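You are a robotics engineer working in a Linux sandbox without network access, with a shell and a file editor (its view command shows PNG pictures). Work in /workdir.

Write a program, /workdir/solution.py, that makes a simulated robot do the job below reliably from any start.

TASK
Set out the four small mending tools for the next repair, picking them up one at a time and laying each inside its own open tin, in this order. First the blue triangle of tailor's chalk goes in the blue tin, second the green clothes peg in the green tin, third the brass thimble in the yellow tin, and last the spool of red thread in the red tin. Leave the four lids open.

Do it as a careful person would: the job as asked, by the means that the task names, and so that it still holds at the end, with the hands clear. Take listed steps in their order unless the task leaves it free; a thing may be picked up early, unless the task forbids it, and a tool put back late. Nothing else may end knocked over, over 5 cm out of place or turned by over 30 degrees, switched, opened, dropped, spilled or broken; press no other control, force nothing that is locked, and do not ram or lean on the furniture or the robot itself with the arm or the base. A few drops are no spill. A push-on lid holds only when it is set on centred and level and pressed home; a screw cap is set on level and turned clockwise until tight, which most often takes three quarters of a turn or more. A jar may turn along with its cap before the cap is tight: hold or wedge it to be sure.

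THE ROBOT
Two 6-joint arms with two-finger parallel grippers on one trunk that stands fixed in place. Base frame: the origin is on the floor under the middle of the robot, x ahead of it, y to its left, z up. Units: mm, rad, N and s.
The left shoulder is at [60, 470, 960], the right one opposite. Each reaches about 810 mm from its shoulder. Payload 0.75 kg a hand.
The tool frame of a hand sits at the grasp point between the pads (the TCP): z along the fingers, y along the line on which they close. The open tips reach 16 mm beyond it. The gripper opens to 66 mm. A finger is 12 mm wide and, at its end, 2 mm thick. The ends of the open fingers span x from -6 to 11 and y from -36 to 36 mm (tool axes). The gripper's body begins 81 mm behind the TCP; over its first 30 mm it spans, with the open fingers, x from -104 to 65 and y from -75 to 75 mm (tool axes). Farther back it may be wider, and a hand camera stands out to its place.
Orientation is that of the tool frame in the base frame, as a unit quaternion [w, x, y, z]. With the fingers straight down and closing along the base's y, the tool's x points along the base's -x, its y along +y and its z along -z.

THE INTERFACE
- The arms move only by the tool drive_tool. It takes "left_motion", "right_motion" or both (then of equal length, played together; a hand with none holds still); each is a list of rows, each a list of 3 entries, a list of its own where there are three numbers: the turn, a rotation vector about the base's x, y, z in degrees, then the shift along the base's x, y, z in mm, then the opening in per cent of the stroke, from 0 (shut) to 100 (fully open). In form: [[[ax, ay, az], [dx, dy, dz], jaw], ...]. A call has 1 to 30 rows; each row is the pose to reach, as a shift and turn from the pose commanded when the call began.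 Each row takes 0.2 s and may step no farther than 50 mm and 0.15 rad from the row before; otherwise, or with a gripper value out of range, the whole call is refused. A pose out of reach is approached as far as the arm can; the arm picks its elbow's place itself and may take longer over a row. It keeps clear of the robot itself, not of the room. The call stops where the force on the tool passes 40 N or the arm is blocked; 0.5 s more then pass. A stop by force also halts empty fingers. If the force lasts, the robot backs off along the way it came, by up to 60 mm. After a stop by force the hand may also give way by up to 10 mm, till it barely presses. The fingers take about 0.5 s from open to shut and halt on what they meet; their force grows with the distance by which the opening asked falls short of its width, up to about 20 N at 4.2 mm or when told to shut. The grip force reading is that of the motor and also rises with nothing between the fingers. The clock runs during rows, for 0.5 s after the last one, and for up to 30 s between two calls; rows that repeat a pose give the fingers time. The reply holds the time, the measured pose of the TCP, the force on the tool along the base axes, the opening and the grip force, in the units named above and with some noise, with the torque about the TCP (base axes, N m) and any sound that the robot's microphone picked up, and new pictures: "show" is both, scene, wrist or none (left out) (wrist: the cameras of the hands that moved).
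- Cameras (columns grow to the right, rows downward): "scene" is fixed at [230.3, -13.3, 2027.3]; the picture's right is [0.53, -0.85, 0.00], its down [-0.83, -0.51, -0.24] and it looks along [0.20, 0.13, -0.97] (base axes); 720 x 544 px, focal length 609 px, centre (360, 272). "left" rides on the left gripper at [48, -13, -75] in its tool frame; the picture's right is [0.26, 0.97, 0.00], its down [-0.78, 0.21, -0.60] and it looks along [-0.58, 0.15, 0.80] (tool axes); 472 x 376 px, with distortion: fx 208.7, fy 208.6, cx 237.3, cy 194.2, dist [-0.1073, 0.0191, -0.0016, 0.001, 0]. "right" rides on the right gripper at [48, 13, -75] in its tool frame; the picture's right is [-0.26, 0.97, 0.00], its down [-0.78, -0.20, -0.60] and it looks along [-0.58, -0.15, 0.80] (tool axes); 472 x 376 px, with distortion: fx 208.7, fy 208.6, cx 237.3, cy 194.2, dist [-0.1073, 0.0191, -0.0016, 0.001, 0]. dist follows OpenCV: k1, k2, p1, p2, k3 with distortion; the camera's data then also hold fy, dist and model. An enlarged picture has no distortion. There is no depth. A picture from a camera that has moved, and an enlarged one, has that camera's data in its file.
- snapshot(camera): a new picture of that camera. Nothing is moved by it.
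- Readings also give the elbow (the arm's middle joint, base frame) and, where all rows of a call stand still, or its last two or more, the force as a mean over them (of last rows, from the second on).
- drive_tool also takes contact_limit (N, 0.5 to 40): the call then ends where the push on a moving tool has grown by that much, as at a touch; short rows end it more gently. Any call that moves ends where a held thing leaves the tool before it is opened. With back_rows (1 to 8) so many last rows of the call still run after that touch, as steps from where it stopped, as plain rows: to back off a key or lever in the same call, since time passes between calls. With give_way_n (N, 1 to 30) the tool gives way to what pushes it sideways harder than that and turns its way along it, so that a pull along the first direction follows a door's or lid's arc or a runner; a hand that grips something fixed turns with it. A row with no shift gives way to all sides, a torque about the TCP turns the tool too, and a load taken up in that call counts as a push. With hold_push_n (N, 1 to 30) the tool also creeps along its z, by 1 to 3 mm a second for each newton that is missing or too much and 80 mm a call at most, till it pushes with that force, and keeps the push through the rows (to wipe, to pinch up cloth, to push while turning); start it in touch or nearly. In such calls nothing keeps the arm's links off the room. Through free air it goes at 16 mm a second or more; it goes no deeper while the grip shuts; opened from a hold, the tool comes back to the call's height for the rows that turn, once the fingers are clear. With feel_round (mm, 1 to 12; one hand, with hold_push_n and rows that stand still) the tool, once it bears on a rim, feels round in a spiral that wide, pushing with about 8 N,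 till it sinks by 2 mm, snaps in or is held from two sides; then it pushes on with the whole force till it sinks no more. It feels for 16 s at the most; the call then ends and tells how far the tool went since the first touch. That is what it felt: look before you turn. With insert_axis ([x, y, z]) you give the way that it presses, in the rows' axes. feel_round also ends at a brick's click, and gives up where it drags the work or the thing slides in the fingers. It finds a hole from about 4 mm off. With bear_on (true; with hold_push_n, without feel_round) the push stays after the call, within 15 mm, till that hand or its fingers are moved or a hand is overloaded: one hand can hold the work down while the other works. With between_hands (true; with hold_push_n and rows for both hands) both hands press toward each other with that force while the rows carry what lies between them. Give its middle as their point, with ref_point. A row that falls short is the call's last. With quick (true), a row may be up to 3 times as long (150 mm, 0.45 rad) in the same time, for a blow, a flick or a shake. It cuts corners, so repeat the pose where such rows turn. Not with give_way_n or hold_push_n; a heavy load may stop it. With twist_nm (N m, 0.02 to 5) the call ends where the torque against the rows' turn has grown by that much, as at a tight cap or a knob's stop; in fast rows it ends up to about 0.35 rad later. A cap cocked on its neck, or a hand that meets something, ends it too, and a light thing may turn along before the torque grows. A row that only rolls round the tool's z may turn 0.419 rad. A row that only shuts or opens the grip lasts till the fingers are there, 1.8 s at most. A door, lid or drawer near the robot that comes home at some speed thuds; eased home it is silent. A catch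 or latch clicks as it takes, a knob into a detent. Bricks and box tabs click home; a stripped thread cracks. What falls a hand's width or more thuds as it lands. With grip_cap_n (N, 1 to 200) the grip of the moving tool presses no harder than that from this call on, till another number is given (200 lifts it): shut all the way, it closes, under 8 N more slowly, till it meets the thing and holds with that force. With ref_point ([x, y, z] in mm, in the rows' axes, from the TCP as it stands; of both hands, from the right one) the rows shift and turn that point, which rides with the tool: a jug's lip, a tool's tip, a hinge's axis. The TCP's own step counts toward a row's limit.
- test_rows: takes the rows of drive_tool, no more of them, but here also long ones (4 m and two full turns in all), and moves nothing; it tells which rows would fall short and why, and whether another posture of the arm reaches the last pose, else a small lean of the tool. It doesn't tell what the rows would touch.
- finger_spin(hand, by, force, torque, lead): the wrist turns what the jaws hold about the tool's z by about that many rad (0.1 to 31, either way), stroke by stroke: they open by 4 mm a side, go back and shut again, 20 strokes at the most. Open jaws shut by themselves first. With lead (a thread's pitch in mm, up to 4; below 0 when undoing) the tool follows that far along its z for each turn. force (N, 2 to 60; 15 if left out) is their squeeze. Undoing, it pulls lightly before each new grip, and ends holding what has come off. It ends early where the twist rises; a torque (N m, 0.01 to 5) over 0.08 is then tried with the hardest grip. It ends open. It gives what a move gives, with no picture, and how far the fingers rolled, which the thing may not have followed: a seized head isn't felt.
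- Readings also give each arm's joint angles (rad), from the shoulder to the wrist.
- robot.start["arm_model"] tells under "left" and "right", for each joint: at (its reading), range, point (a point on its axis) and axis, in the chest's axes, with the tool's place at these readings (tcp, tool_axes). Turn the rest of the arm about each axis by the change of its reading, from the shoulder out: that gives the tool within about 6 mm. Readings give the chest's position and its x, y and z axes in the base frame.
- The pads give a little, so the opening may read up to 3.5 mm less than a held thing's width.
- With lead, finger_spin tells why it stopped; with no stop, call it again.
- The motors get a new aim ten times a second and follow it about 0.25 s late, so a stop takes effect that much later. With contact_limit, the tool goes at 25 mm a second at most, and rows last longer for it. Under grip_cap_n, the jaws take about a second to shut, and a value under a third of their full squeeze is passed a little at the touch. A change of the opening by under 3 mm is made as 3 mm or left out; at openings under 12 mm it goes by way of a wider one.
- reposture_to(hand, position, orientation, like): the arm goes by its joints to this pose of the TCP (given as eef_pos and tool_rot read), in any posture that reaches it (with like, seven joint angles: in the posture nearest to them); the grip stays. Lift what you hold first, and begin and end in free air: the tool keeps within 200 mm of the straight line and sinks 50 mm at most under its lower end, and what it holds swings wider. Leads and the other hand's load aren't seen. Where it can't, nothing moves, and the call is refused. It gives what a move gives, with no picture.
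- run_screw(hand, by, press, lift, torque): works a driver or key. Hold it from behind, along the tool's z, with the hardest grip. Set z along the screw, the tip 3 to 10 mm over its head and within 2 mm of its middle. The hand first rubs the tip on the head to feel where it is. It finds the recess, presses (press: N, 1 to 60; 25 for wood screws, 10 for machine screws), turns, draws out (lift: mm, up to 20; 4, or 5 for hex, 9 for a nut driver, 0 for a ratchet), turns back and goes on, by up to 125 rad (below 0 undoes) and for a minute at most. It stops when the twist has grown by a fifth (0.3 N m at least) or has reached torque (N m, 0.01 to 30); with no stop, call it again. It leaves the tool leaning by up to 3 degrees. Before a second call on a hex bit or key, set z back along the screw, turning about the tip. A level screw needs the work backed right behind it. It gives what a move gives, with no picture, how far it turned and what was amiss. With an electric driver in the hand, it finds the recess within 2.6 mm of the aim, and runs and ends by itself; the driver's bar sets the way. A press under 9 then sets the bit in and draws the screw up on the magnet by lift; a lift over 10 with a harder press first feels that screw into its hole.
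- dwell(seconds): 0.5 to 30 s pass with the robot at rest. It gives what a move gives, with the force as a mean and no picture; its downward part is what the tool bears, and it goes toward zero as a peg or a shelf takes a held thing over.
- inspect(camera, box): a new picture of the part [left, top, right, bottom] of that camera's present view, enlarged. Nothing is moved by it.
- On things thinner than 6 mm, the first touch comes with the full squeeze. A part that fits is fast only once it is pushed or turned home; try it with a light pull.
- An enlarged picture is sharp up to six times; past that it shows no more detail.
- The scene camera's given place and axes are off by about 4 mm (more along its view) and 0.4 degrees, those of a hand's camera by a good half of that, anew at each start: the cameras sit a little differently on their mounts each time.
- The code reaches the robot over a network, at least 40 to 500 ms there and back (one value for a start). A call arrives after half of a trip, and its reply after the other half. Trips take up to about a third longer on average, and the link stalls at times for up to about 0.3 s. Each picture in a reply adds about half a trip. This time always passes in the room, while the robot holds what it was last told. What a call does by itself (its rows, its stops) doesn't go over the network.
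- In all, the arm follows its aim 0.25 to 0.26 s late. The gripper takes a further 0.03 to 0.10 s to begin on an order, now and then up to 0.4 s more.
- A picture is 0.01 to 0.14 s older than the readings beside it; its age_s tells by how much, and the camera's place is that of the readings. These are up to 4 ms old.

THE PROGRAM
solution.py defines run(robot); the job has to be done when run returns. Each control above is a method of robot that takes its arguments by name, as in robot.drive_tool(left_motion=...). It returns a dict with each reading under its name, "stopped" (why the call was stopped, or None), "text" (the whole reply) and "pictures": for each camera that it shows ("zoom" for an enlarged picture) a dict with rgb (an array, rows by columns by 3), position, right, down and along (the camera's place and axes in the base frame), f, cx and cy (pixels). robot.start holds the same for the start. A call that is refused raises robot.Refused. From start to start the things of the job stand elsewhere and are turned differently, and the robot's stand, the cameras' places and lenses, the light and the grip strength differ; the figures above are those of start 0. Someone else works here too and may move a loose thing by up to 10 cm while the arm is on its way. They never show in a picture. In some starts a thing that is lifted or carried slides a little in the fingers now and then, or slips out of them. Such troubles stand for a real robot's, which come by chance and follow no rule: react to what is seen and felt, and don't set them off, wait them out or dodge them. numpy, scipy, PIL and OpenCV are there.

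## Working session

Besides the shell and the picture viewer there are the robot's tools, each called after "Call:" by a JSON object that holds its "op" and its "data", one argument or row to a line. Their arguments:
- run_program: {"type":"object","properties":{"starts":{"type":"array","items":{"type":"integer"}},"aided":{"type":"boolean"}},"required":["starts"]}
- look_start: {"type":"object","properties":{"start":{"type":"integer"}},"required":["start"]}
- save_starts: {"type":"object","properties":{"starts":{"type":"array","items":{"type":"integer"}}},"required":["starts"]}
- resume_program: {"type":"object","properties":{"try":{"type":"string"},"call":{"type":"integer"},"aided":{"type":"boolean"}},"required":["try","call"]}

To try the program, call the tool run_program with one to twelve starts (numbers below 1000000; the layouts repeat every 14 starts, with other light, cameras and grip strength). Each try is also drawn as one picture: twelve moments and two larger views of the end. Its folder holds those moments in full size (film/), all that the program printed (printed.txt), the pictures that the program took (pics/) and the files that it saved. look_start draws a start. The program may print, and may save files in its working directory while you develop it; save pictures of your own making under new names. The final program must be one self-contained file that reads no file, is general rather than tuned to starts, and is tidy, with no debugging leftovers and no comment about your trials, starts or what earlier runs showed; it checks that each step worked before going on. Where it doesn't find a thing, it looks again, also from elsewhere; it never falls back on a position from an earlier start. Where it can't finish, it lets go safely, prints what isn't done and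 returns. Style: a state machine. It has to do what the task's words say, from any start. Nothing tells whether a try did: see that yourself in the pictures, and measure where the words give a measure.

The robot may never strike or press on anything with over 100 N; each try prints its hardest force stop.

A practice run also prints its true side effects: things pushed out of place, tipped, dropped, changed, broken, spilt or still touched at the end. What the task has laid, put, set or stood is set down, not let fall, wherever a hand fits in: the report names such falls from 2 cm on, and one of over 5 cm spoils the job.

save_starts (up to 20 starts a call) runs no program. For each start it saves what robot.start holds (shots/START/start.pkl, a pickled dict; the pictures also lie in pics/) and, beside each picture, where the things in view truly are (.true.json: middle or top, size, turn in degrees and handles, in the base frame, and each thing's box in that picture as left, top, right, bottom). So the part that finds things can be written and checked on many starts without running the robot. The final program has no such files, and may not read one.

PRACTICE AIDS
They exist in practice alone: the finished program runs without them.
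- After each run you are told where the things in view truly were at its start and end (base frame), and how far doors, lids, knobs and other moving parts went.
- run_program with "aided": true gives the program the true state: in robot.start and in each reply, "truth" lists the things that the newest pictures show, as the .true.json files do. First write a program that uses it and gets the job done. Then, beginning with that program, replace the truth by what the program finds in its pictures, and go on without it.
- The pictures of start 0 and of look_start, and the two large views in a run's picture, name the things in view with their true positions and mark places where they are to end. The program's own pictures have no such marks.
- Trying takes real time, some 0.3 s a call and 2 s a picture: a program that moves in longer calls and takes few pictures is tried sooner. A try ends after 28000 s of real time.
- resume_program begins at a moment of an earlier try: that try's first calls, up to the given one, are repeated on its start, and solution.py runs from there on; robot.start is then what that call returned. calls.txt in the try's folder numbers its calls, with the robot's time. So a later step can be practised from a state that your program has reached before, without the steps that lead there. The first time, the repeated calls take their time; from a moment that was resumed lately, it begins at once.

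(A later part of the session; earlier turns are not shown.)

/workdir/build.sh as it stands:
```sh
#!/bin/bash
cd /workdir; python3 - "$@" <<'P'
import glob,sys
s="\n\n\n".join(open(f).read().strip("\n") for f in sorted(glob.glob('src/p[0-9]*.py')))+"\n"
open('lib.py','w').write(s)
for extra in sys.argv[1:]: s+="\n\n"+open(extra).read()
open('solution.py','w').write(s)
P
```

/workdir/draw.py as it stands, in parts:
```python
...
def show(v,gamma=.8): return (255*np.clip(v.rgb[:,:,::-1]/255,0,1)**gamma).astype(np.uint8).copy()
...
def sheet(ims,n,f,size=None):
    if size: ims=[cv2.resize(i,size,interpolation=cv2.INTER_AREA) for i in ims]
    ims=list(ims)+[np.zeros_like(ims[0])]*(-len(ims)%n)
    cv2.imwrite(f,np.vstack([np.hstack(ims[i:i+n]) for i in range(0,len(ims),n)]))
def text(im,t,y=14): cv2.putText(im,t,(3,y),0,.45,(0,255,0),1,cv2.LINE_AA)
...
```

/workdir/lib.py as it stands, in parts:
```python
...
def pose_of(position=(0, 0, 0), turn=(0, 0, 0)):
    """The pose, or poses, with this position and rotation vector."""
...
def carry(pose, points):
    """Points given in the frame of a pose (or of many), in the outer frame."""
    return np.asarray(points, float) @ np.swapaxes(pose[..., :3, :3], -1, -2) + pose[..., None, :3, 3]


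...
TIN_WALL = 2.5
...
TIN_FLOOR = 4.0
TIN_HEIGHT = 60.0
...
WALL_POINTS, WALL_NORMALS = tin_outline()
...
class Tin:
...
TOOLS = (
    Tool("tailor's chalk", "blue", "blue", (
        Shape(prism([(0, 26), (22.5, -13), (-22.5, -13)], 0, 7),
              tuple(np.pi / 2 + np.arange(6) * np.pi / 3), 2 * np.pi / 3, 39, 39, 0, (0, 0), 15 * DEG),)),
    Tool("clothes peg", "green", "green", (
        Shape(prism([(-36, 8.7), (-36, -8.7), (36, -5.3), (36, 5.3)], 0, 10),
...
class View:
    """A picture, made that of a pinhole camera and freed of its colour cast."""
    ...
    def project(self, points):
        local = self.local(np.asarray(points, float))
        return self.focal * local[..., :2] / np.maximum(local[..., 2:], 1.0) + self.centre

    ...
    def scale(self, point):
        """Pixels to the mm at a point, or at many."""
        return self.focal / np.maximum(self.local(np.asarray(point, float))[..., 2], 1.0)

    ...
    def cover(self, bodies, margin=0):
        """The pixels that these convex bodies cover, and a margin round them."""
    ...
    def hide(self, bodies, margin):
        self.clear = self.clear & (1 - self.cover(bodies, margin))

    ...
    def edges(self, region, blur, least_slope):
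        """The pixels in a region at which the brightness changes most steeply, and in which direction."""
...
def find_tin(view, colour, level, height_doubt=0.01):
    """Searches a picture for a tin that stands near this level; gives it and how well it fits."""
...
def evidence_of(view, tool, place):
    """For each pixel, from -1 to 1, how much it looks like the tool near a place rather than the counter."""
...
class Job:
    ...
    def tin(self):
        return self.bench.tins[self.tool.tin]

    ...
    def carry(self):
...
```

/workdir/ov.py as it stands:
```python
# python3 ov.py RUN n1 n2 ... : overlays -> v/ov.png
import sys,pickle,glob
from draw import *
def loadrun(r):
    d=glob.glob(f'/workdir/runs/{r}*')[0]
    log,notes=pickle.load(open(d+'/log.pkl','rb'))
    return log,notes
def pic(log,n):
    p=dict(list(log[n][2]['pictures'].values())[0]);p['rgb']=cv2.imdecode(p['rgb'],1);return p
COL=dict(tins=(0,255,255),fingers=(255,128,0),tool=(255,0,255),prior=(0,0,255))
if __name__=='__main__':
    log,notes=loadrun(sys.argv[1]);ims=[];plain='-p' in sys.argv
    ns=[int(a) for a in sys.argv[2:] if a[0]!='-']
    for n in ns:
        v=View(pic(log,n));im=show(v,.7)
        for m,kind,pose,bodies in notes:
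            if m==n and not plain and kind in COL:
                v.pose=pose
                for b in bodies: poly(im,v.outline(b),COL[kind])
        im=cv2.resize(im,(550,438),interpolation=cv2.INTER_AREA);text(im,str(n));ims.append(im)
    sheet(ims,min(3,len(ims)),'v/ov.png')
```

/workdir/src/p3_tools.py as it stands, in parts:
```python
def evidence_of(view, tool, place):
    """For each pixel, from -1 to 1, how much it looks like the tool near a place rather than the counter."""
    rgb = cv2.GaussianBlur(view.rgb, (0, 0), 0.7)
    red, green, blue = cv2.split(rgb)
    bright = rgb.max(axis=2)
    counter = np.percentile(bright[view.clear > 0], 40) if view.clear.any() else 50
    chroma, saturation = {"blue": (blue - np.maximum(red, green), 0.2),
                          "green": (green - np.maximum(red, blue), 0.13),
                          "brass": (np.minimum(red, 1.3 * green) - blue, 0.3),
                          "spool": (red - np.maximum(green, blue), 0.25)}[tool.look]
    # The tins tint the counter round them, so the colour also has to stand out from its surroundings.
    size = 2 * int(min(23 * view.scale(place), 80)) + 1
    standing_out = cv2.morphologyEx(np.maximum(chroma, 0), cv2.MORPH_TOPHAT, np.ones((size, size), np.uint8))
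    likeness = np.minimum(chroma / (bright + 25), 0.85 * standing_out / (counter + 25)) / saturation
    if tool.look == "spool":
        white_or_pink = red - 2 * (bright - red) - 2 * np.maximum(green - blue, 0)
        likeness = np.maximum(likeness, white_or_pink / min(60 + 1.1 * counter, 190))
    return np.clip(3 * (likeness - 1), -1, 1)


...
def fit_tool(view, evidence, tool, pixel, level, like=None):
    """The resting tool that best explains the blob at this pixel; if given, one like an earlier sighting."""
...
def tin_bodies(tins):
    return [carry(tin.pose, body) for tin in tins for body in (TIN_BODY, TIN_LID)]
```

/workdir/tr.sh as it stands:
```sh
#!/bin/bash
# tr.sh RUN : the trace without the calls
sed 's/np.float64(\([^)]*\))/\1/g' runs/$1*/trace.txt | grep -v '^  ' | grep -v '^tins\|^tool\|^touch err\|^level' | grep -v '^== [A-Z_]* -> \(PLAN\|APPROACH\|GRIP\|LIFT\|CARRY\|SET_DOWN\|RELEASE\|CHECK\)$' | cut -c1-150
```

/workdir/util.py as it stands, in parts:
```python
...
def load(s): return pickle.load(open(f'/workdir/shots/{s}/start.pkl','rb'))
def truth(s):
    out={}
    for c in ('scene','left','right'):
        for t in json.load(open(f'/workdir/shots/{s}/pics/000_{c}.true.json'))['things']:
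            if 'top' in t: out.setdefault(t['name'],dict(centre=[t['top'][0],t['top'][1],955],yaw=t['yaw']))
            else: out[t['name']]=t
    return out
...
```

```bash
cd /workdir && grep -n 'lies_in\|inspect\|snapshot.*scene\|^locate\|^level' runs/010_start25/trace.txt | cut -c1-200 | head -50
```

```text
3:  3 snapshot {'camera': 'scene'}
4:level 924.6080682054011 {'b': (426.2, 255.5, -0.6), 'g': (428.3, 94.9, 0.0), 'y': (429.9, -64.3, -0.2), 'r': (431.1, -224.0, 0.7)}
5:  4 inspect {'camera': 'scene', 'box': [412, 180, 528, 267]}
6:locate blue#0 (334.9 323.4 924.6) y67 m0.88
63:  34 snapshot {'camera': 'scene'}
64:level 924.6080682054011 {'b': (426.1, 255.4, -0.5), 'g': (428.3, 94.8, 0.1), 'y': (429.8, -64.3, -0.3), 'r': (431.0, -224.0, 0.6)}
65:  35 inspect {'camera': 'scene', 'box': [414, 180, 530, 268]}
66:locate blue#0 (338.0 324.9 924.6) y67 m0.92
169:lies_in blue True
173:  93 snapshot {'camera': 'scene'}
174:level 924.6080682054011 {'b': (427.4, 252.9, -0.5), 'g': (428.3, 94.9, 0.1), 'y': (429.9, -64.3, -0.3), 'r': (431.1, -223.9, 0.6)}
175:locate None
176:  94 inspect {'camera': 'scene', 'box': [339, 263, 490, 377]}
177:lies_in green True
179:  95 snapshot {'camera': 'scene'}
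180:level 924.6080682054011 {'b': (427.4, 252.9, -0.5), 'g': (428.4, 94.8, 0.1), 'y': (429.9, -64.3, -0.3), 'r': (431.1, -223.9, 0.7)}
181:  96 inspect {'camera': 'scene', 'box': [229, 274, 364, 376]}
182:locate brass#0 (319.4 -54.1 924.6) y0 m0.82
246:  132 snapshot {'camera': 'scene'}
247:level 924.6080682054011 {'b': (427.4, 252.9, -0.4), 'g': (428.3, 95.0, 0.1), 'y': (429.9, -64.3, -0.3), 'r': (431.0, -223.9, 0.7)}
248:locate None
249:  133 inspect {'camera': 'scene', 'box': [254, 314, 417, 437]}
250:lies_in yellow True
252:  134 snapshot {'camera': 'scene'}
253:level 924.6080682054011 {'b': (427.4, 252.8, -0.4), 'g': (428.3, 94.9, 0.1), 'y': (429.9, -64.3, -0.2), 'r': (431.1, -224.0, 0.6)}
254:  135 inspect {'camera': 'scene', 'box': [153, 316, 297, 424]}
255:locate spool#0 (320.6 -183.9 924.6) y0 m0.92
279:  146 snapshot {'camera': 'scene'}
280:level 924.6080682054011 {'b': (427.4, 252.9, -0.4), 'g': (428.3, 94.8, 0.0), 'y': (429.9, -64.3, -0.3), 'r': (431.1, -223.9, 0.6)}
281:  147 inspect {'camera': 'scene', 'box': [105, 339, 254, 451]}
282:locate spool#0 (315.5 -256.2 924.6) y0 m0.91
342:  177 snapshot {'camera': 'scene'}
343:level 924.6080682054011 {'b': (427.4, 252.9, -0.5), 'g': (428.4, 94.9, 0.1), 'y': (429.9, -64.3, -0.2), 'r': (431.1, -223.9, 0.6)}
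344:  178 inspect {'camera': 'scene', 'box': [168, 328, 314, 439]}
345:locate spool#1 (354.7 -178.3 924.6) y71 m0.96
439:lies_in red True
443:  233 snapshot {'camera': 'scene'}
444:level 924.6080682054011 {'b': (427.5, 252.9, -0.4), 'g': (428.3, 94.9, 0.1), 'y': (429.9, -64.3, -0.2), 'r': (430.9, -224.0, 0.7)}
445:  234 inspect {'camera': 'scene', 'box': [412, 219, 553, 325]}
446:lies_in blue True
447:  235 inspect {'camera': 'scene', 'box': [339, 263, 490, 377]}
448:lies_in green True
449:  236 inspect {'camera': 'scene', 'box': [254, 314, 417, 437]}
450:lies_in yellow True
451:  237 inspect {'camera': 'scene', 'box': [154, 374, 331, 507]}
452:lies_in red True
```

View /workdir/runs/010_start25/film.png

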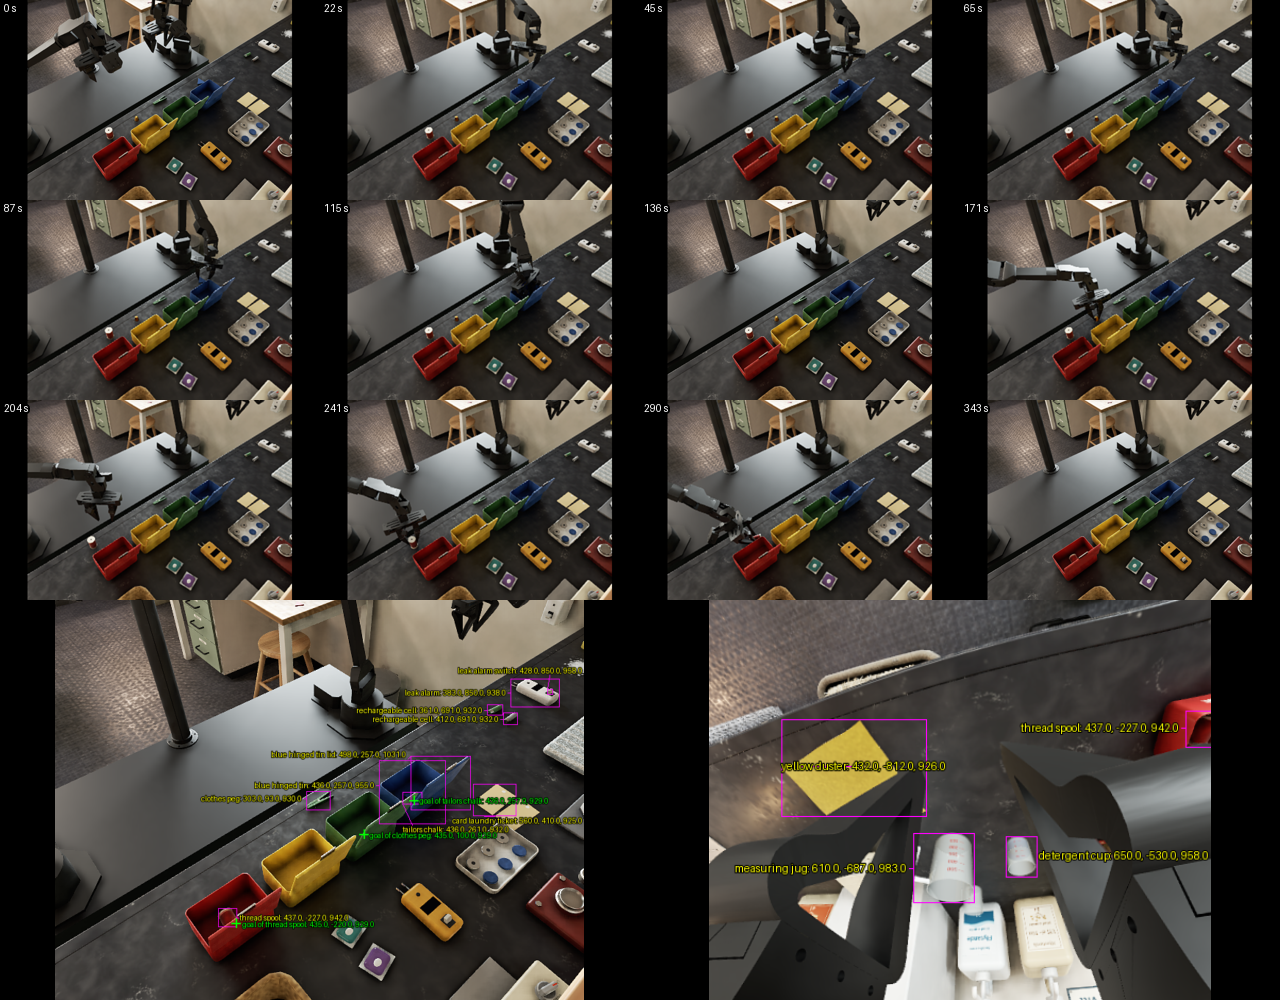

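```bash
cd /workdir && cat draw.py && cat > t25.py <<'E'
from ov import *
log,notes=loadrun('010_start25')
ims=[]
for m,kind,pose,b in notes:
    if kind.startswith('in:') and m in (94,133,234,237):
        v=View(pic(log,m));v.pose=pose;tin=Tin(kind[3:],b[0])
        floor, mouth = (v.cover([carry(tin.pose, WALL_POINTS - inset * WALL_NORMALS + (0, 0, height))]) for inset, height in ((TIN_WALL + 8, TIN_FLOOR), (TIN_WALL + 4, TIN_HEIGHT)))
        s=v.scale(tin.pose[:3,3]); px,_=v.edges(floor&mouth,max(1.4*s,1),.05/s)
        im=show(v,.7); 
        for p in px: im[p[1],p[0]]=(255,0,255)
        text(im,f'{m} {len(px)/s:.0f}'); ims.append(im)
v=View(pic(log,93)); im=show(v,.7); ims.append(cv2.resize(im[220:320,300:432],None,fx=5.45,fy=5.44,interpolation=cv2.INTER_NEAREST)[:544,:720])
ev=evidence_of(v,TOOLS[1],np.array([310,93,925.])); e=((ev+1)*127).astype(np.uint8); ims.append(cv2.resize(np.dstack([e]*3)[220:320,300:432],(720,544),interpolation=cv2.INTER_NEAREST))
ims=[cv2.resize(i,(600,453)) for i in ims]
sheet(ims,3,'v/ov.png')
E
python3 t25.py
```

```text
from lib import *
def show(v,gamma=.8): return (255*np.clip(v.rgb[:,:,::-1]/255,0,1)**gamma).astype(np.uint8).copy()
def dots(im,uv,c=(255,0,255),r=1):
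    for u in uv:
        if np.abs(u).max()<3000: cv2.circle(im,(int(u[0]*16),int(u[1]*16)),int(r*16),c,-1,cv2.LINE_AA,4)
def poly(im,o,c=(0,255,255)):
    if o is not None: cv2.polylines(im,[(o*16).astype(np.int32)],True,c,1,cv2.LINE_AA,4)
def sheet(ims,n,f,size=None):
    if size: ims=[cv2.resize(i,size,interpolation=cv2.INTER_AREA) for i in ims]
    ims=list(ims)+[np.zeros_like(ims[0])]*(-len(ims)%n)
    cv2.imwrite(f,np.vstack([np.hstack(ims[i:i+n]) for i in range(0,len(ims),n)]))
def text(im,t,y=14): cv2.putText(im,t,(3,y),0,.45,(0,255,0),1,cv2.LINE_AA)
def scatter(x,y,c=None,title='',size=(290,230)):
    im=np.full((size[1],size[0],3),255,np.uint8);x=np.asarray(x,float);y=np.asarray(y,float)
    lo=np.array([x.min(),y.min()]);hi=np.array([x.max(),y.max()])+1e-9
    P=lambda a,b:(int(8+(a-lo[0])/(hi[0]-lo[0])*(size[0]-16)),int(size[1]-16-(b-lo[1])/(hi[1]-lo[1])*(size[1]-34)))
    cv2.line(im,P(lo[0],0),P(hi[0],0),(200,200,200));cv2.line(im,P(0,lo[1]),P(0,hi[1]),(200,200,200))
    c=np.zeros(len(x)) if c is None else (c-c.min())/(np.ptp(c)+1e-9)
    for a,b,k in zip(x,y,c): cv2.circle(im,P(a,b),2,(int(255*(1-k)),0,int(255*k)),-1)
    cv2.putText(im,'%s y %.2f..%.2f'%(title,lo[1],hi[1]),(2,11),0,.42,(0,0,0),1,cv2.LINE_AA);cv2.putText(im,'x %.1f..%.1f'%(lo[0],hi[0]),(2,size[1]-3),0,.42,(0,0,0),1,cv2.LINE_AA)
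    return im
```

View /workdir/v/ov.png

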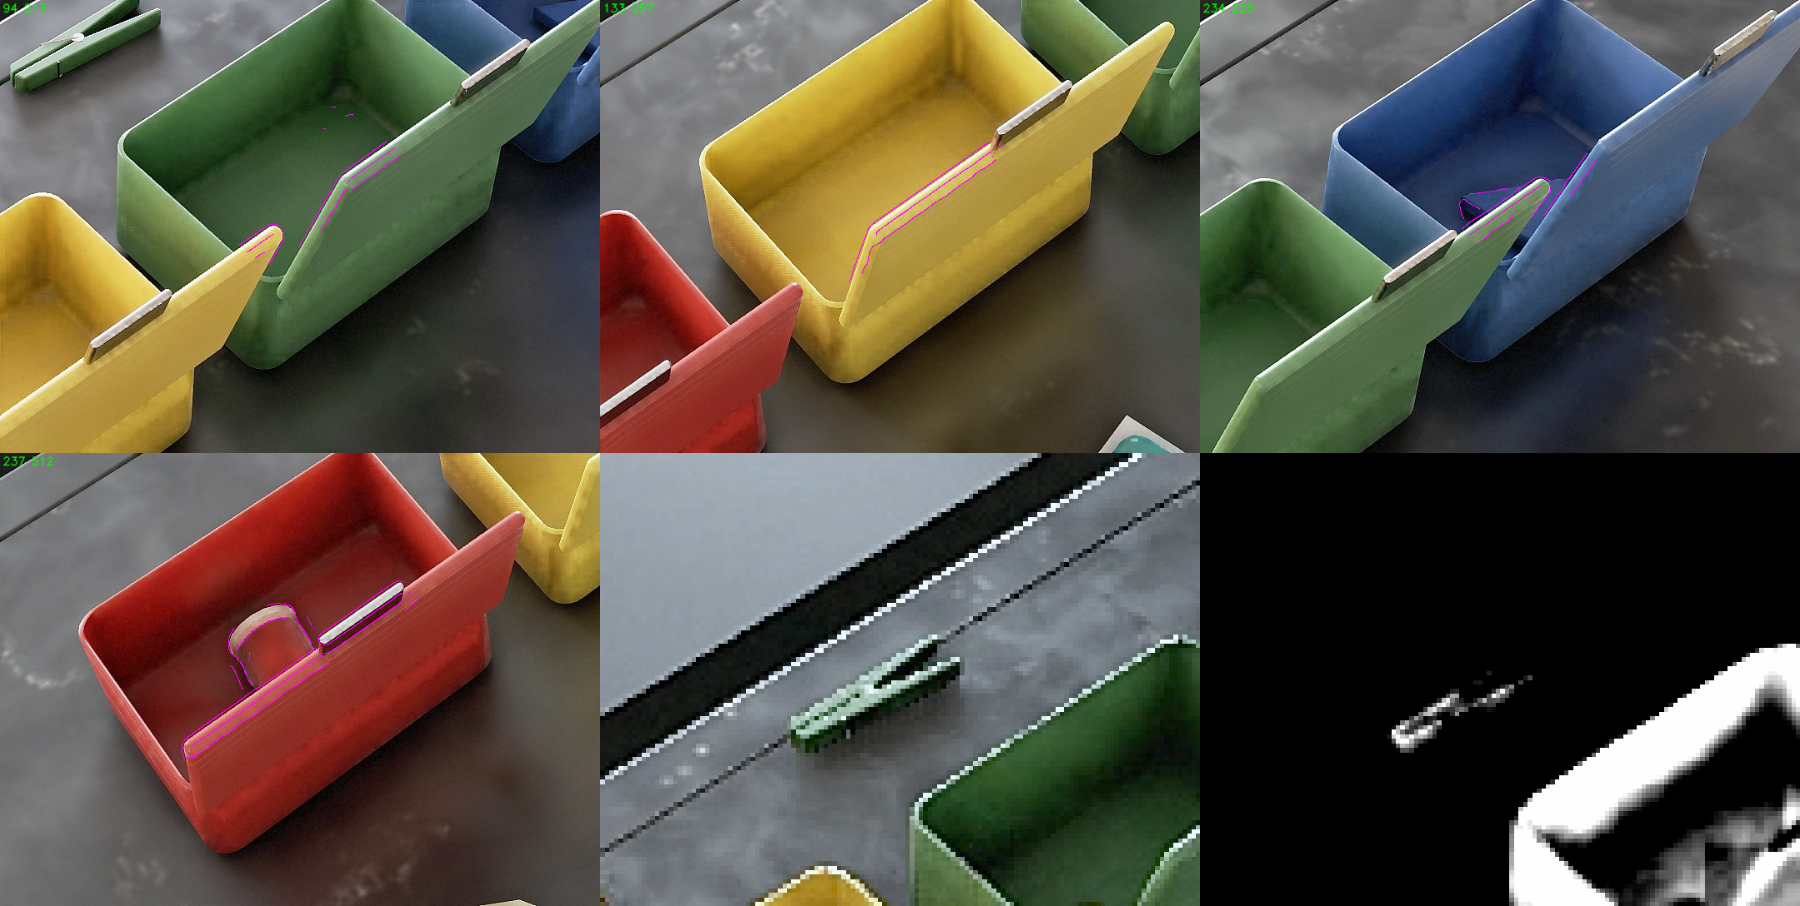

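```bash
cd /workdir && cat t_tool.py util.py; ls shots | wc -l
```

```text
from util import load,truth
from draw import *
import time,sys
NM=['tailors chalk','clothes peg','thimble','thread spool']
def truepose(t,k):
    p=pose_of(t['centre'][:2]+[925],(0,0,t['yaw']*DEG))
    return p
if __name__=='__main__':
  ims=[]
  for s in map(int,sys.argv[1:]):
    st=load(s);T=truth(s);v=View(st['pictures']['scene']);t0=time.time();o=[]
    tin,q=find_tin(v,'blue',925);off=tin.pose[:3,3]-T['blue hinged tin']['centre']+[0,0,30]
    tins=[Tin(c,pose_of(T[c+' hinged tin']['centre'][:2]+[925]+off)) for c in('blue','green','yellow','red')]
    v.hide(tin_bodies(tins),3)
    for k,tool in enumerate(TOOLS):
        ev=evidence_of(v,tool);S=spot_tool(v,ev,tool,925,tins[k].pose[:3,3],450)
        if not S: o.append('none');continue
        a=S[0];o.append('%s y%.0f/%.0f s%d m%.2f(%.2f)'%((a.position-off-T[NM[k]]['centre'])[:2].round(),a.yaw/DEG,T[NM[k]]['yaw'],tool.shapes.index(a.shape),a.match,S[1].match if len(S)>1 else 0))
    print(s,' | '.join(o),'%.1fs'%(time.time()-t0))
import json,pickle,numpy as np,cv2
def load(s): return pickle.load(open(f'/workdir/shots/{s}/start.pkl','rb'))
def truth(s):
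    out={}
    for c in ('scene','left','right'):
        for t in json.load(open(f'/workdir/shots/{s}/pics/000_{c}.true.json'))['things']:
            if 'top' in t: out.setdefault(t['name'],dict(centre=[t['top'][0],t['top'][1],955],yaw=t['yaw']))
            else: out[t['name']]=t
    return out
def proj(p,X):
    X=np.atleast_2d(np.array(X,float))
    R=np.array([p['right'],p['down'],p['along']],float)
    c=(X-np.array(p['position']))@R.T
    x=c[:,0]/c[:,2];y=c[:,1]/c[:,2]
    if p.get('dist') is not None:
        k1,k2,p1,p2,k3=p['dist'];r2=x*x+y*y;g=1+k1*r2+k2*r2**2+k3*r2**3
        x,y=x*g+2*p1*x*y+p2*(r2+2*x*x),y*g+p1*(r2+2*y*y)+2*p2*x*y
    return np.c_[p['f']*x+p['cx'],p.get('fy',p['f'])*y+p['cy']]
40
```

Call:
{"op": "save_starts", "data": {
  "starts": [40,41,42,43,44,45,46,47,48,49,50,51,52,53,54,55,56,57,58,59]
}}

```text
shots/40: start.pkl, pics/000_scene.true.json, pics/000_right.true.json, pics/000_left.true.json
shots/41: start.pkl, pics/000_scene.true.json, pics/000_right.true.json, pics/000_left.true.json
shots/42: start.pkl, pics/000_scene.true.json, pics/000_right.true.json, pics/000_left.true.json
shots/43: start.pkl, pics/000_scene.true.json, pics/000_right.true.json, pics/000_left.true.json
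shots/44: start.pkl, pics/000_scene.true.json, pics/000_right.true.json, pics/000_left.true.json
shots/45: start.pkl, pics/000_scene.true.json, pics/000_right.true.json, pics/000_left.true.json
shots/46: start.pkl, pics/000_scene.true.json, pics/000_right.true.json, pics/000_left.true.json
shots/47: start.pkl, pics/000_scene.true.json, pics/000_right.true.json, pics/000_left.true.json
shots/48: start.pkl, pics/000_scene.true.json, pics/000_right.true.json, pics/000_left.true.json
shots/49: start.pkl, pics/000_scene.true.json, pics/000_right.true.json, pics/000_left.true.json
shots/50: start.pkl, pics/000_scene.true.json, pics/000_right.true.json, pics/000_left.true.json
shots/51: start.pkl, pics/000_scene.true.json, pics/000_right.true.json, pics/000_left.true.json
shots/52: start.pkl, pics/000_scene.true.json, pics/000_right.true.json, pics/000_left.true.json
shots/53: start.pkl, pics/000_scene.true.json, pics/000_right.true.json, pics/000_left.true.json
shots/54: start.pkl, pics/000_scene.true.json, pics/000_right.true.json, pics/000_left.true.json
shots/55: start.pkl, pics/000_scene.true.json, pics/000_right.true.json, pics/000_left.true.json
shots/56: start.pkl, pics/000_scene.true.json, pics/000_right.true.json, pics/000_left.true.json
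shots/57: start.pkl, pics/000_scene.true.json, pics/000_right.true.json, pics/000_left.true.json
shots/58: start.pkl, pics/000_scene.true.json, pics/000_right.true.json, pics/000_left.true.json
shots/59: start.pkl, pics/000_scene.true.json, pics/000_right.true.json, pics/000_left.true.json
```

```bash
cd /workdir && python3 - <<'E'
import re
s=open('src/p3_tools.py').read()
s=s.replace('def evidence_of(view, tool, place):','def evidence_of(view, tool, place, gain=1.0):')
s=s.replace('0.85 * standing_out / (counter + 25)) / saturation','0.85 * standing_out / (counter + 25)) * gain / saturation')
open('src/p3_tools.py','w').write(s)
E
./build.sh dbg.py; cat > t_tool.py <<'E'
from util import load,truth
from draw import *
import time,sys,pickle,os
NM=['tailors chalk','clothes peg','thimble','thread spool']
def setup(s):
    st=load(s);T=truth(s);v=View(st['pictures']['scene'])
    f=f'shots/{s}/off.pkl'
    if not os.path.exists(f):
        tin,q=find_tin(v,'blue',925);pickle.dump(tin.pose[:3,3]-T['blue hinged tin']['centre']+[0,0,30],open(f,'wb'))
    off=pickle.load(open(f,'rb'))
    tins=[Tin(c,pose_of(T[c+' hinged tin']['centre'][:2]+[925]+off)) for c in('blue','green','yellow','red')]
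    v.hide(tin_bodies(tins),2)
    return v,T,tins,off
if __name__=='__main__':
  for s in range(int(sys.argv[1]),int(sys.argv[2])):
    v,T,tins,off=setup(s);o=[]
    for k,tool in enumerate(TOOLS):
        if NM[k] not in T: o.append('hidden');continue
        p=np.array(T[NM[k]]['centre'][:2]+[925.])+off; r=[]
        for g in (.7,1,1.5,2.2):
            ev=evidence_of(v,tool,p,g);a=fit_tool(v,ev,tool,v.project(p+(0,0,5)),925)
            r.append('%2.0f'%(100*a.match))
        o.append(' '.join(r))
    print('%2d'%s,' | '.join(o),flush=True)
E
(python3 t_tool.py 0 30 > v/a.txt & python3 t_tool.py 30 60 > v/b.txt; wait); cat v/a.txt v/b.txt
```

```text
 0  3 89 84 77 | 86 91 87 80 | 50 77 85 84 | 95 95 95 95
 1  7 90 87 82 | 90 91 89 84 | 58 84 87 83 | 89 94 95 93
 2  0 90 87 80 | 77 86 83 80 | 56 73 79 82 | 89 94 96 96
 3 48 92 86 84 | 25 31 35 40 | 56 76 86 84 | 92 93 94 93
 4  0 89 85 81 | 87 90 87 83 | 55 82 88 81 | 91 94 97 95
 5 43 93 89 83 | 77 89 86 84 | 40 64 82 82 | 53 55 56 57
 6 54 87 84 78 | 62 90 90 84 | 30 60 76 85 | 83 83 83 85
 7  0 90 89 82 | 87 90 86 82 | 60 83 84 82 | 47 47 48 48
 8 61 93 87 83 | 83 91 84 83 | 39 72 82 86 | 86 93 94 95
 9  0 61 69 71 | 81 88 81 78 | 54 81 80 84 | 48 48 48 49
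10  0 88 85 77 | 77 87 82 78 | 63 83 84 84 | 87 87 87 88
11 22 72 76 77 | 59 86 85 81 | 61 89 87 80 | 95 95 96 95
12  0 87 86 84 | 64 85 90 88 | 54 73 85 88 | 93 95 96 95
13 66 92 84 78 | 82 87 86 77 | 60 84 81 81 | 88 94 94 94
14 39 92 88 81 | 63 85 88 87 | 26 53 67 69 | 77 77 81 91
15 77 91 84 80 | 90 91 86 84 | 56 85 83 83 | 85 90 94 94
16 55 94 91 83 | 78 89 84 84 | 53 71 82 89 | 84 89 92 94
17  0 90 88 82 | 82 86 84 81 | 53 74 83 86 | 88 91 94 95
18 70 87 82 74 | 87 90 85 78 | 67 88 90 83 | 88 93 96 94
19  0 90 86 80 | 85 87 85 80 | 40 68 79 84 | 81 84 88 89
20 82 91 87 80 | 66 86 88 84 | 55 77 87 87 | 89 92 95 95
21 81 95 89 84 | 52 71 72 71 | 53 77 85 83 | 94 94 95 96
22 82 89 82 77 | 59 68 68 68 | 64 81 81 82 | 88 92 93 93
23 83 92 84 65 | 75 92 91 78 | 52 84 91 85 | 96 91 84 77
24 70 93 85 82 | 78 90 87 81 | 61 88 90 81 | 88 93 95 95
25 89 86 86 89 |  2 17 44 61 | 44 65 83 88 | 77 84 86 90
26  0 87 93 88 | 87 92 82 84 | 53 85 84 77 | 89 92 94 94
27 28 65 76 77 | 82 93 91 84 | 59 84 85 82 | 92 94 95 95
28  8 88 83 78 | 83 90 86 82 | 47 71 85 82 | 86 89 92 93
29  0 86 85 80 | 74 83 80 81 | 59 83 90 82 | 85 89 92 94
30 58 94 89 80 | 77 85 84 80 | 65 80 88 82 | 86 92 95 95
31 33 92 87 81 | 48 60 66 70 | 47 80 88 85 | 91 93 93 93
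32 62 89 80 78 | 79 89 89 84 | 33 82 84 84 | 86 86 91 93
33 57 94 91 87 | 82 94 95 91 | 60 76 88 88 | 94 95 96 95
34 57 85 86 82 | 82 91 89 88 | 39 56 69 82 | 75 81 88 91
35 61 90 97 94 | 62 75 82 90 | 40 73 82 81 | 84 90 93 92
36 65 93 85 80 | 85 88 85 80 | 54 80 88 78 | 91 94 95 96
37  0  0  0 24 | 65 73 74 74 | 64 59 58 50 | 78 79 81 67
38 61 89 91 84 | 41 67 80 88 | 49 88 89 85 | 85 88 91 93
39 50 94 87 81 | 78 89 83 79 | 54 75 81 87 | 87 89 93 92
40 64 93 92 82 | 67 92 94 91 | 53 76 85 89 | 87 92 94 95
41 67 93 89 83 | 70 83 91 93 | 52 80 89 89 | 92 94 94 94
42  0 91 86 80 | 80 89 88 85 | 43 63 72 80 | 89 91 95 96
43  0 88 84 78 | 70 84 85 82 | 57 78 90 85 | 83 88 89 90
44 44 94 88 82 | 83 87 82 78 | 53 79 92 77 | 85 91 94 94
45 61 93 89 86 | 67 86 85 86 | 36 53 79 86 | 90 92 93 94
46 60 94 91 88 | 60 83 91 93 | 43 64 77 81 | 93 94 96 95
47 53 94 90 86 | 81 93 93 90 | 58 85 91 83 | 92 93 95 94
48 73 92 90 85 | 84 90 87 83 | 65 90 89 85 | 91 91 93 95
49 68 95 90 84 | 80 92 92 87 | 39 55 77 88 | 91 93 96 94
50 59 86 82 77 | 79 83 80 75 | 64 91 86 79 | 86 90 93 95
51 45 90 94 92 | 72 85 81 80 | 41 59 78 83 | 73 81 87 90
52 59 92 88 81 | 81 84 88 83 | 48 69 72 78 | 82 85 86 87
53 47 92 87 81 | 81 92 87 83 | 53 82 86 82 | 86 91 93 93
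54 10 91 86 80 | 67 88 93 89 | 61 84 88 88 | 86 90 93 94
55  0 92 32 37 | 24 27 30 32 | 36 60 68 77 | 88 91 94 94
56 43 87 82 80 | 74 85 84 82 | 45 70 73 84 | 85 87 89 90
57  0 89 83 77 | 85 85 82 78 | 23 52 67 71 | 71 82 88 93
58 45 94 92 86 | 78 90 89 86 | 51 76 93 87 | 82 87 91 91
59 55 88 79 73 | 42 51 54 58 | 68 86 89 77 | 90 94 97 96
```

```bash
cd /workdir && cat > t_crop.py <<'E'
from t_tool import *
ims=[]
for a in sys.argv[1:]:
    s,k=map(int,a.split(':'));v,T,tins,off=setup(s);tool=TOOLS[k]
    p=np.array(T[NM[k]]['centre'][:2]+[925.])+off;u=v.project(p).astype(int)
    w=np.s_[max(u[1]-35,0):u[1]+35,max(u[0]-35,0):u[0]+35]
    im=cv2.resize(show(v,.8)[w],(210,210),interpolation=cv2.INTER_NEAREST);text(im,a)
    e=((evidence_of(v,tool,p,1.5)+1)*127).astype(np.uint8);e=np.dstack([e,e,np.maximum(e,100*(1-v.clear))])
    ims.append(np.vstack([im,cv2.resize(e[w],(210,210),interpolation=cv2.INTER_NEAREST)]))
sheet(ims,7,'v/ov.png')
E
python3 t_crop.py 3:1 5:3 7:3 9:3 37:0 55:0 55:1 59:1 25:1 31:1 37:2 14:2 57:2 9:0
```

```text
(no output)
```

View /workdir/v/ov.png

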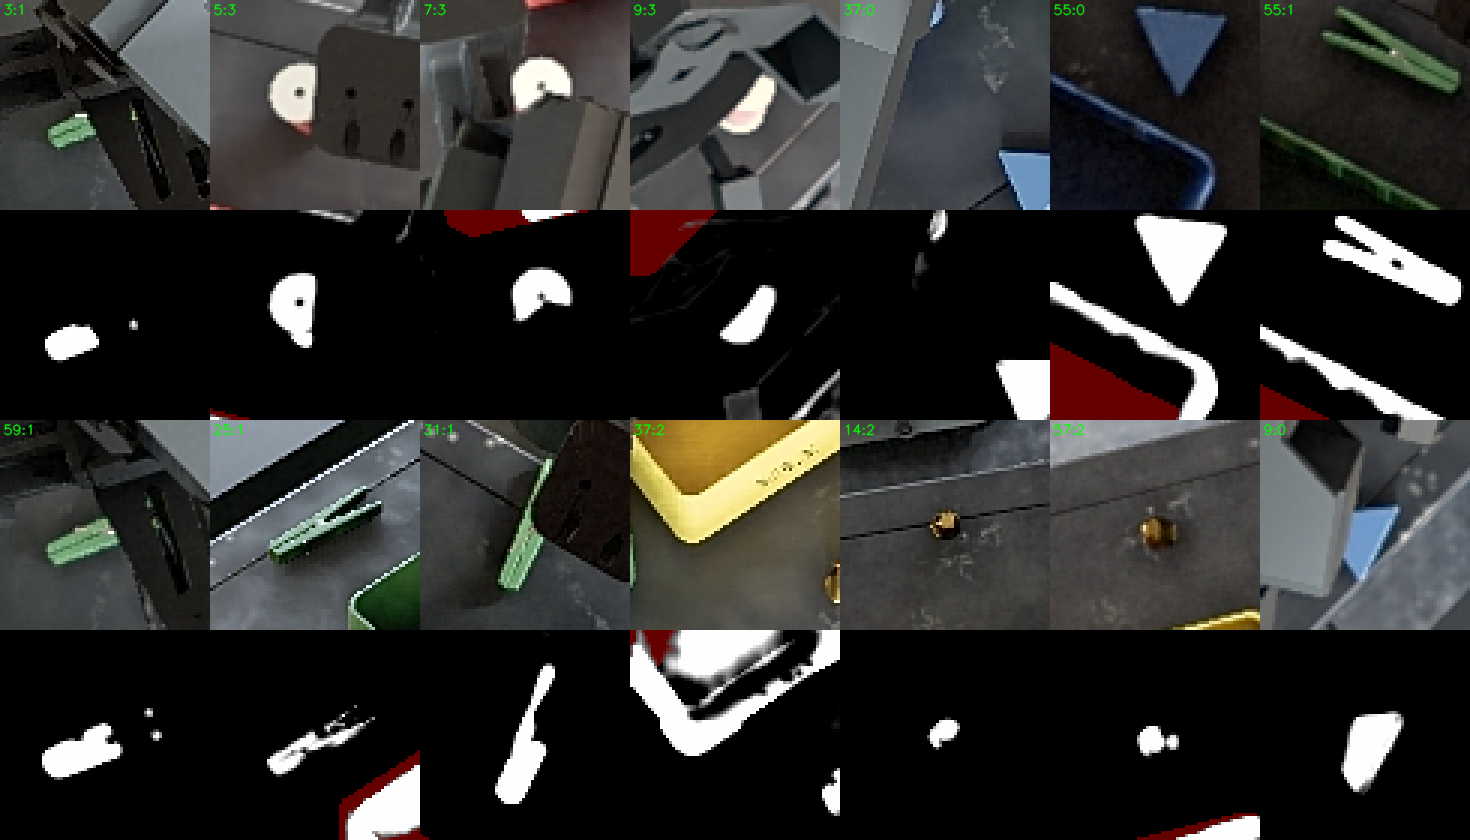

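```bash
cd /workdir && cat runs/010_start24/printed.txt; ./tr.sh 010_start24 | grep -n 'brass\|GRIP\|grip' | head -40; grep -n -B4 '^!! grip' runs/010_start24/trace.txt | cut -c1-170 | head -30
```

```text
DROP blue align [463.0 212.8 1011.3 y-177.2 l8.1,-10.1]
ALIGN: dropped
DROP green carry [394.5 43.5 1025.4 y-151.7 l-5.0,-13.0]
CARRY: dropped
DROP brass lift [383.8 -111.4 991.5 y163.5 l-5.7,-15.1]
LIFT: dropped
GRIP: the jaws did not close on the tool as planned
GRIP: the jaws did not close on the tool as planned
GRIP: the jaws did not close on the tool as planned
GRIP: the jaws did not close on the tool as planned
GRIP: the jaws did not close on the tool as planned
GRIP: the jaws did not close on the tool as planned
GRIP: the jaws did not close on the tool as planned
GRIP: the jaws did not close on the tool as planned
GRIP: the jaws did not close on the tool as planned
DROP spool align [456.7 -278.5 1039.0 y178.7 l0.5,-13.0]
ALIGN: dropped
Not done: the thimble is not seen in the open yellow tin.
calls 691 cpu 71
54:locate brass#0 (383.0 -106.7 926.4) y0 m0.90
57:sight brass#0 (383.0 -107.3 926.4) y0 m0.84 in hand [-36.    8.1 112.3]
58:sight brass#0 (382.0 -107.6 926.4) y0 m0.78 in hand [-22.5  -2.4  88.5]
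59:sight brass#0 (382.3 -107.3 926.4) y0 m0.84 in hand [-9.6 -0.8 30.7]
61:sight brass#0 (383.0 -107.1 926.4) y0 m0.85 in hand [-1.4 -1.4 -0.3]
62:DROP brass lift [383.8 -111.4 991.5 y163.5 l-5.7,-15.1]
65:locate brass#0 (376.8 -163.2 926.4) y0 m0.59
68:sight brass#0 (381.2 -160.8 926.4) y0 m0.62 in hand [-48.7   5.8 114.5]
69:sight brass#0 (376.5 -159.8 926.4) y0 m0.67 in hand [-25.4  -1.5  84.4]
70:sight brass#0 (377.3 -159.5 926.4) y0 m0.66 in hand [-10.4  -4.8  29.2]
72:sight brass#0 (378.1 -160.1 926.4) y0 m0.66 in hand [-1.1 -1.1 -0.4]
73:!! grip the jaws did not close on the tool as planned
75:locate brass#0 (375.6 -164.4 926.4) y0 m0.61
78:sight brass#0 (379.8 -161.6 926.4) y0 m0.62 in hand [-44.   10.  113.6]
79:sight brass#0 (376.0 -161.2 926.4) y0 m0.70 in hand [-23.2  -3.9  85.2]
80:sight brass#0 (376.1 -160.6 926.4) y0 m0.68 in hand [-11.1  -2.6  28.1]
82:sight brass#0 (376.4 -161.7 926.4) y0 m0.67 in hand [-1.1 -1.3 -0.5]
83:!! grip the jaws did not close on the tool as planned
85:locate brass#0 (375.1 -164.7 926.4) y0 m0.60
88:sight brass#0 (378.7 -162.1 926.4) y0 m0.62 in hand [-42.9   8.1 113. ]
89:sight brass#0 (375.7 -161.4 926.4) y0 m0.69 in hand [-22.3  -2.4  85.5]
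90:sight brass#0 (376.1 -161.3 926.4) y0 m0.68 in hand [-11.4  -2.   29.9]
92:sight brass#0 (376.3 -162.2 926.4) y0 m0.65 in hand [-1.7 -1.3 -0.6]
93:!! grip the jaws did not close on the tool as planned
95:locate brass#0 (374.1 -165.4 926.4) y0 m0.61
98:sight brass#0 (378.2 -162.6 926.4) y0 m0.61 in hand [-42.6   9.7 113.8]
99:sight brass#0 (374.5 -162.7 926.4) y0 m0.69 in hand [-22.5  -1.3  84.3]
100:sight brass#0 (374.9 -161.6 926.4) y0 m0.69 in hand [-12.5  -4.9  28.5]
102:sight brass#0 (375.1 -162.4 926.4) y0 m0.67 in hand [-2.8 -1.5 -0.7]
104:sight brass#0 (375.0 -163.0 926.4) y0 m0.67 in hand [-2.8 -1.3 -0.9]
106:sight brass#0 (374.7 -163.5 926.4) y0 m0.64 in hand [-2.9 -1.2 -0.8]
107:!! grip the jaws did not close on the tool as planned
109:locate brass#0 (372.2 -164.5 926.4) y0 m0.62
112:sight brass#0 (376.3 -162.0 926.4) y0 m0.64 in hand [-43.9   9.  112.9]
113:sight brass#0 (373.1 -161.4 926.4) y0 m0.68 in hand [-21.8  -3.1  83.5]
114:sight brass#0 (373.6 -161.7 926.4) y0 m0.67 in hand [-10.6  -4.9  28. ]
116:sight brass#0 (373.5 -162.2 926.4) y0 m0.66 in hand [-2.5 -1.2 -0.7]
118:sight brass#0 (373.2 -162.7 926.4) y0 m0.66 in hand [-2.4 -1.1 -0.6]
120:sight brass#0 (373.1 -163.0 926.4) y0 m0.65 in hand [-1.6  0.3 -0.1]
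121:!! grip the jaws did not close on the tool as planned
500-tool True brass#0 (378.5 -158.9 926.4) y0 m0.66 miss [1.7 4.2 0. ] err [6.0 -6.1 0.3 | 0.5 1.6 1.7]
501-sight brass#0 (378.1 -160.1 926.4) y0 m0.66 in hand [-1.1 -1.1 -0.4]
502-  276 r t362 3 [0.0, 0.0, 0.0] [0.0, 0.0, 0.0] -> [364.1, -150.0, 942.0] F [-6.4, -9.4, -0.2] o 23.5   
503-  277 r t365 3 [0.0, 0.0, 0.0] [0.0, 0.0, 0.0] -> [364.1, -150.1, 942.0] F [0.8, 1.8, 1.5] o 41.3   
504:!! grip the jaws did not close on the tool as planned
--
562-tool True brass#0 (376.7 -160.7 926.4) y0 m0.66 miss [1.1 3.7 0. ] err [5.9 -6.0 0.3 | 0.5 1.5 1.6]
563-sight brass#0 (376.4 -161.7 926.4) y0 m0.67 in hand [-1.1 -1.3 -0.5]
564-  311 r t411 3 [0.0, 0.0, 0.0] [0.0, 0.0, 0.0] -> [363.6, -150.1, 941.9] F [3.0, 4.0, 5.8] o 23.5   
565-  312 r t414 3 [0.0, 0.0, 0.0] [0.0, 0.0, 0.0] -> [364.0, -149.7, 942.1] F [2.2, 2.7, 0.9] o 41.3   
566:!! grip the jaws did not close on the tool as planned
--
624-tool True brass#0 (376.5 -161.1 926.4) y0 m0.65 miss [1.4 3.7 0. ] err [6.2 -6.5 0.2 | 0.6 1.7 1.8]
625-sight brass#0 (376.3 -162.2 926.4) y0 m0.65 in hand [-1.7 -1.3 -0.6]
626-  346 r t460 3 [0.0, 0.0, 0.0] [0.0, 0.0, 0.0] -> [362.8, -150.9, 941.9] F [-5.4, -5.4, 1.5] o 23.5   
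627-  347 r t463 3 [0.0, 0.0, 0.0] [0.0, 0.0, 0.0] -> [363.2, -150.5, 942.0] F [0.5, 2.9, 1.9] o 41.3   
628:!! grip the jaws did not close on the tool as planned
--
711-tool True brass#0 (374.8 -163.0 926.4) y0 m0.64 miss [0.7 2.4 0. ] err [5.7 -7.4 0.6 | 0.7 1.4 1.9]
712-sight brass#0 (374.7 -163.5 926.4) y0 m0.64 in hand [-2.9 -1.2 -0.8]
713-  394 r t521 3 [0.0, 0.0, 0.0] [0.0, 0.0, 0.0] -> [361.2, -150.7, 941.7] F [-7.9, -14.3, 3.4] o 23.5   
714-  395 r t523 3 [0.0, 0.0, 0.0] [0.0, 0.0, 0.0] -> [361.4, -150.4, 941.8] F [1.0, 2.2, 1.8] o 41.3   
715:!! grip the jaws did not close on the tool as planned
--
795-tool True brass#0 (373.3 -162.4 926.4) y0 m0.66 miss [1.1 2.1 0. ] err [5.6 -7.7 0.7 | 1.0 1.5 2.0]
796-sight brass#0 (373.1 -163.0 926.4) y0 m0.65 in hand [-1.6  0.3 -0.1]
797-  439 r t579 3 [0.0, 0.0, 0.0] [0.0, 0.0, 0.0] -> [359.9, -148.3, 941.6] F [-2.0, -3.2, 5.3] o 23.3   
798-  440 r t581 3 [0.0, 0.0, 0.0] [0.0, 0.0, 0.0] -> [360.2, -147.9, 941.7] F [2.0, 3.3, 1.1] o 41.3   
799:!! grip the jaws did not close on the tool as planned
--
```

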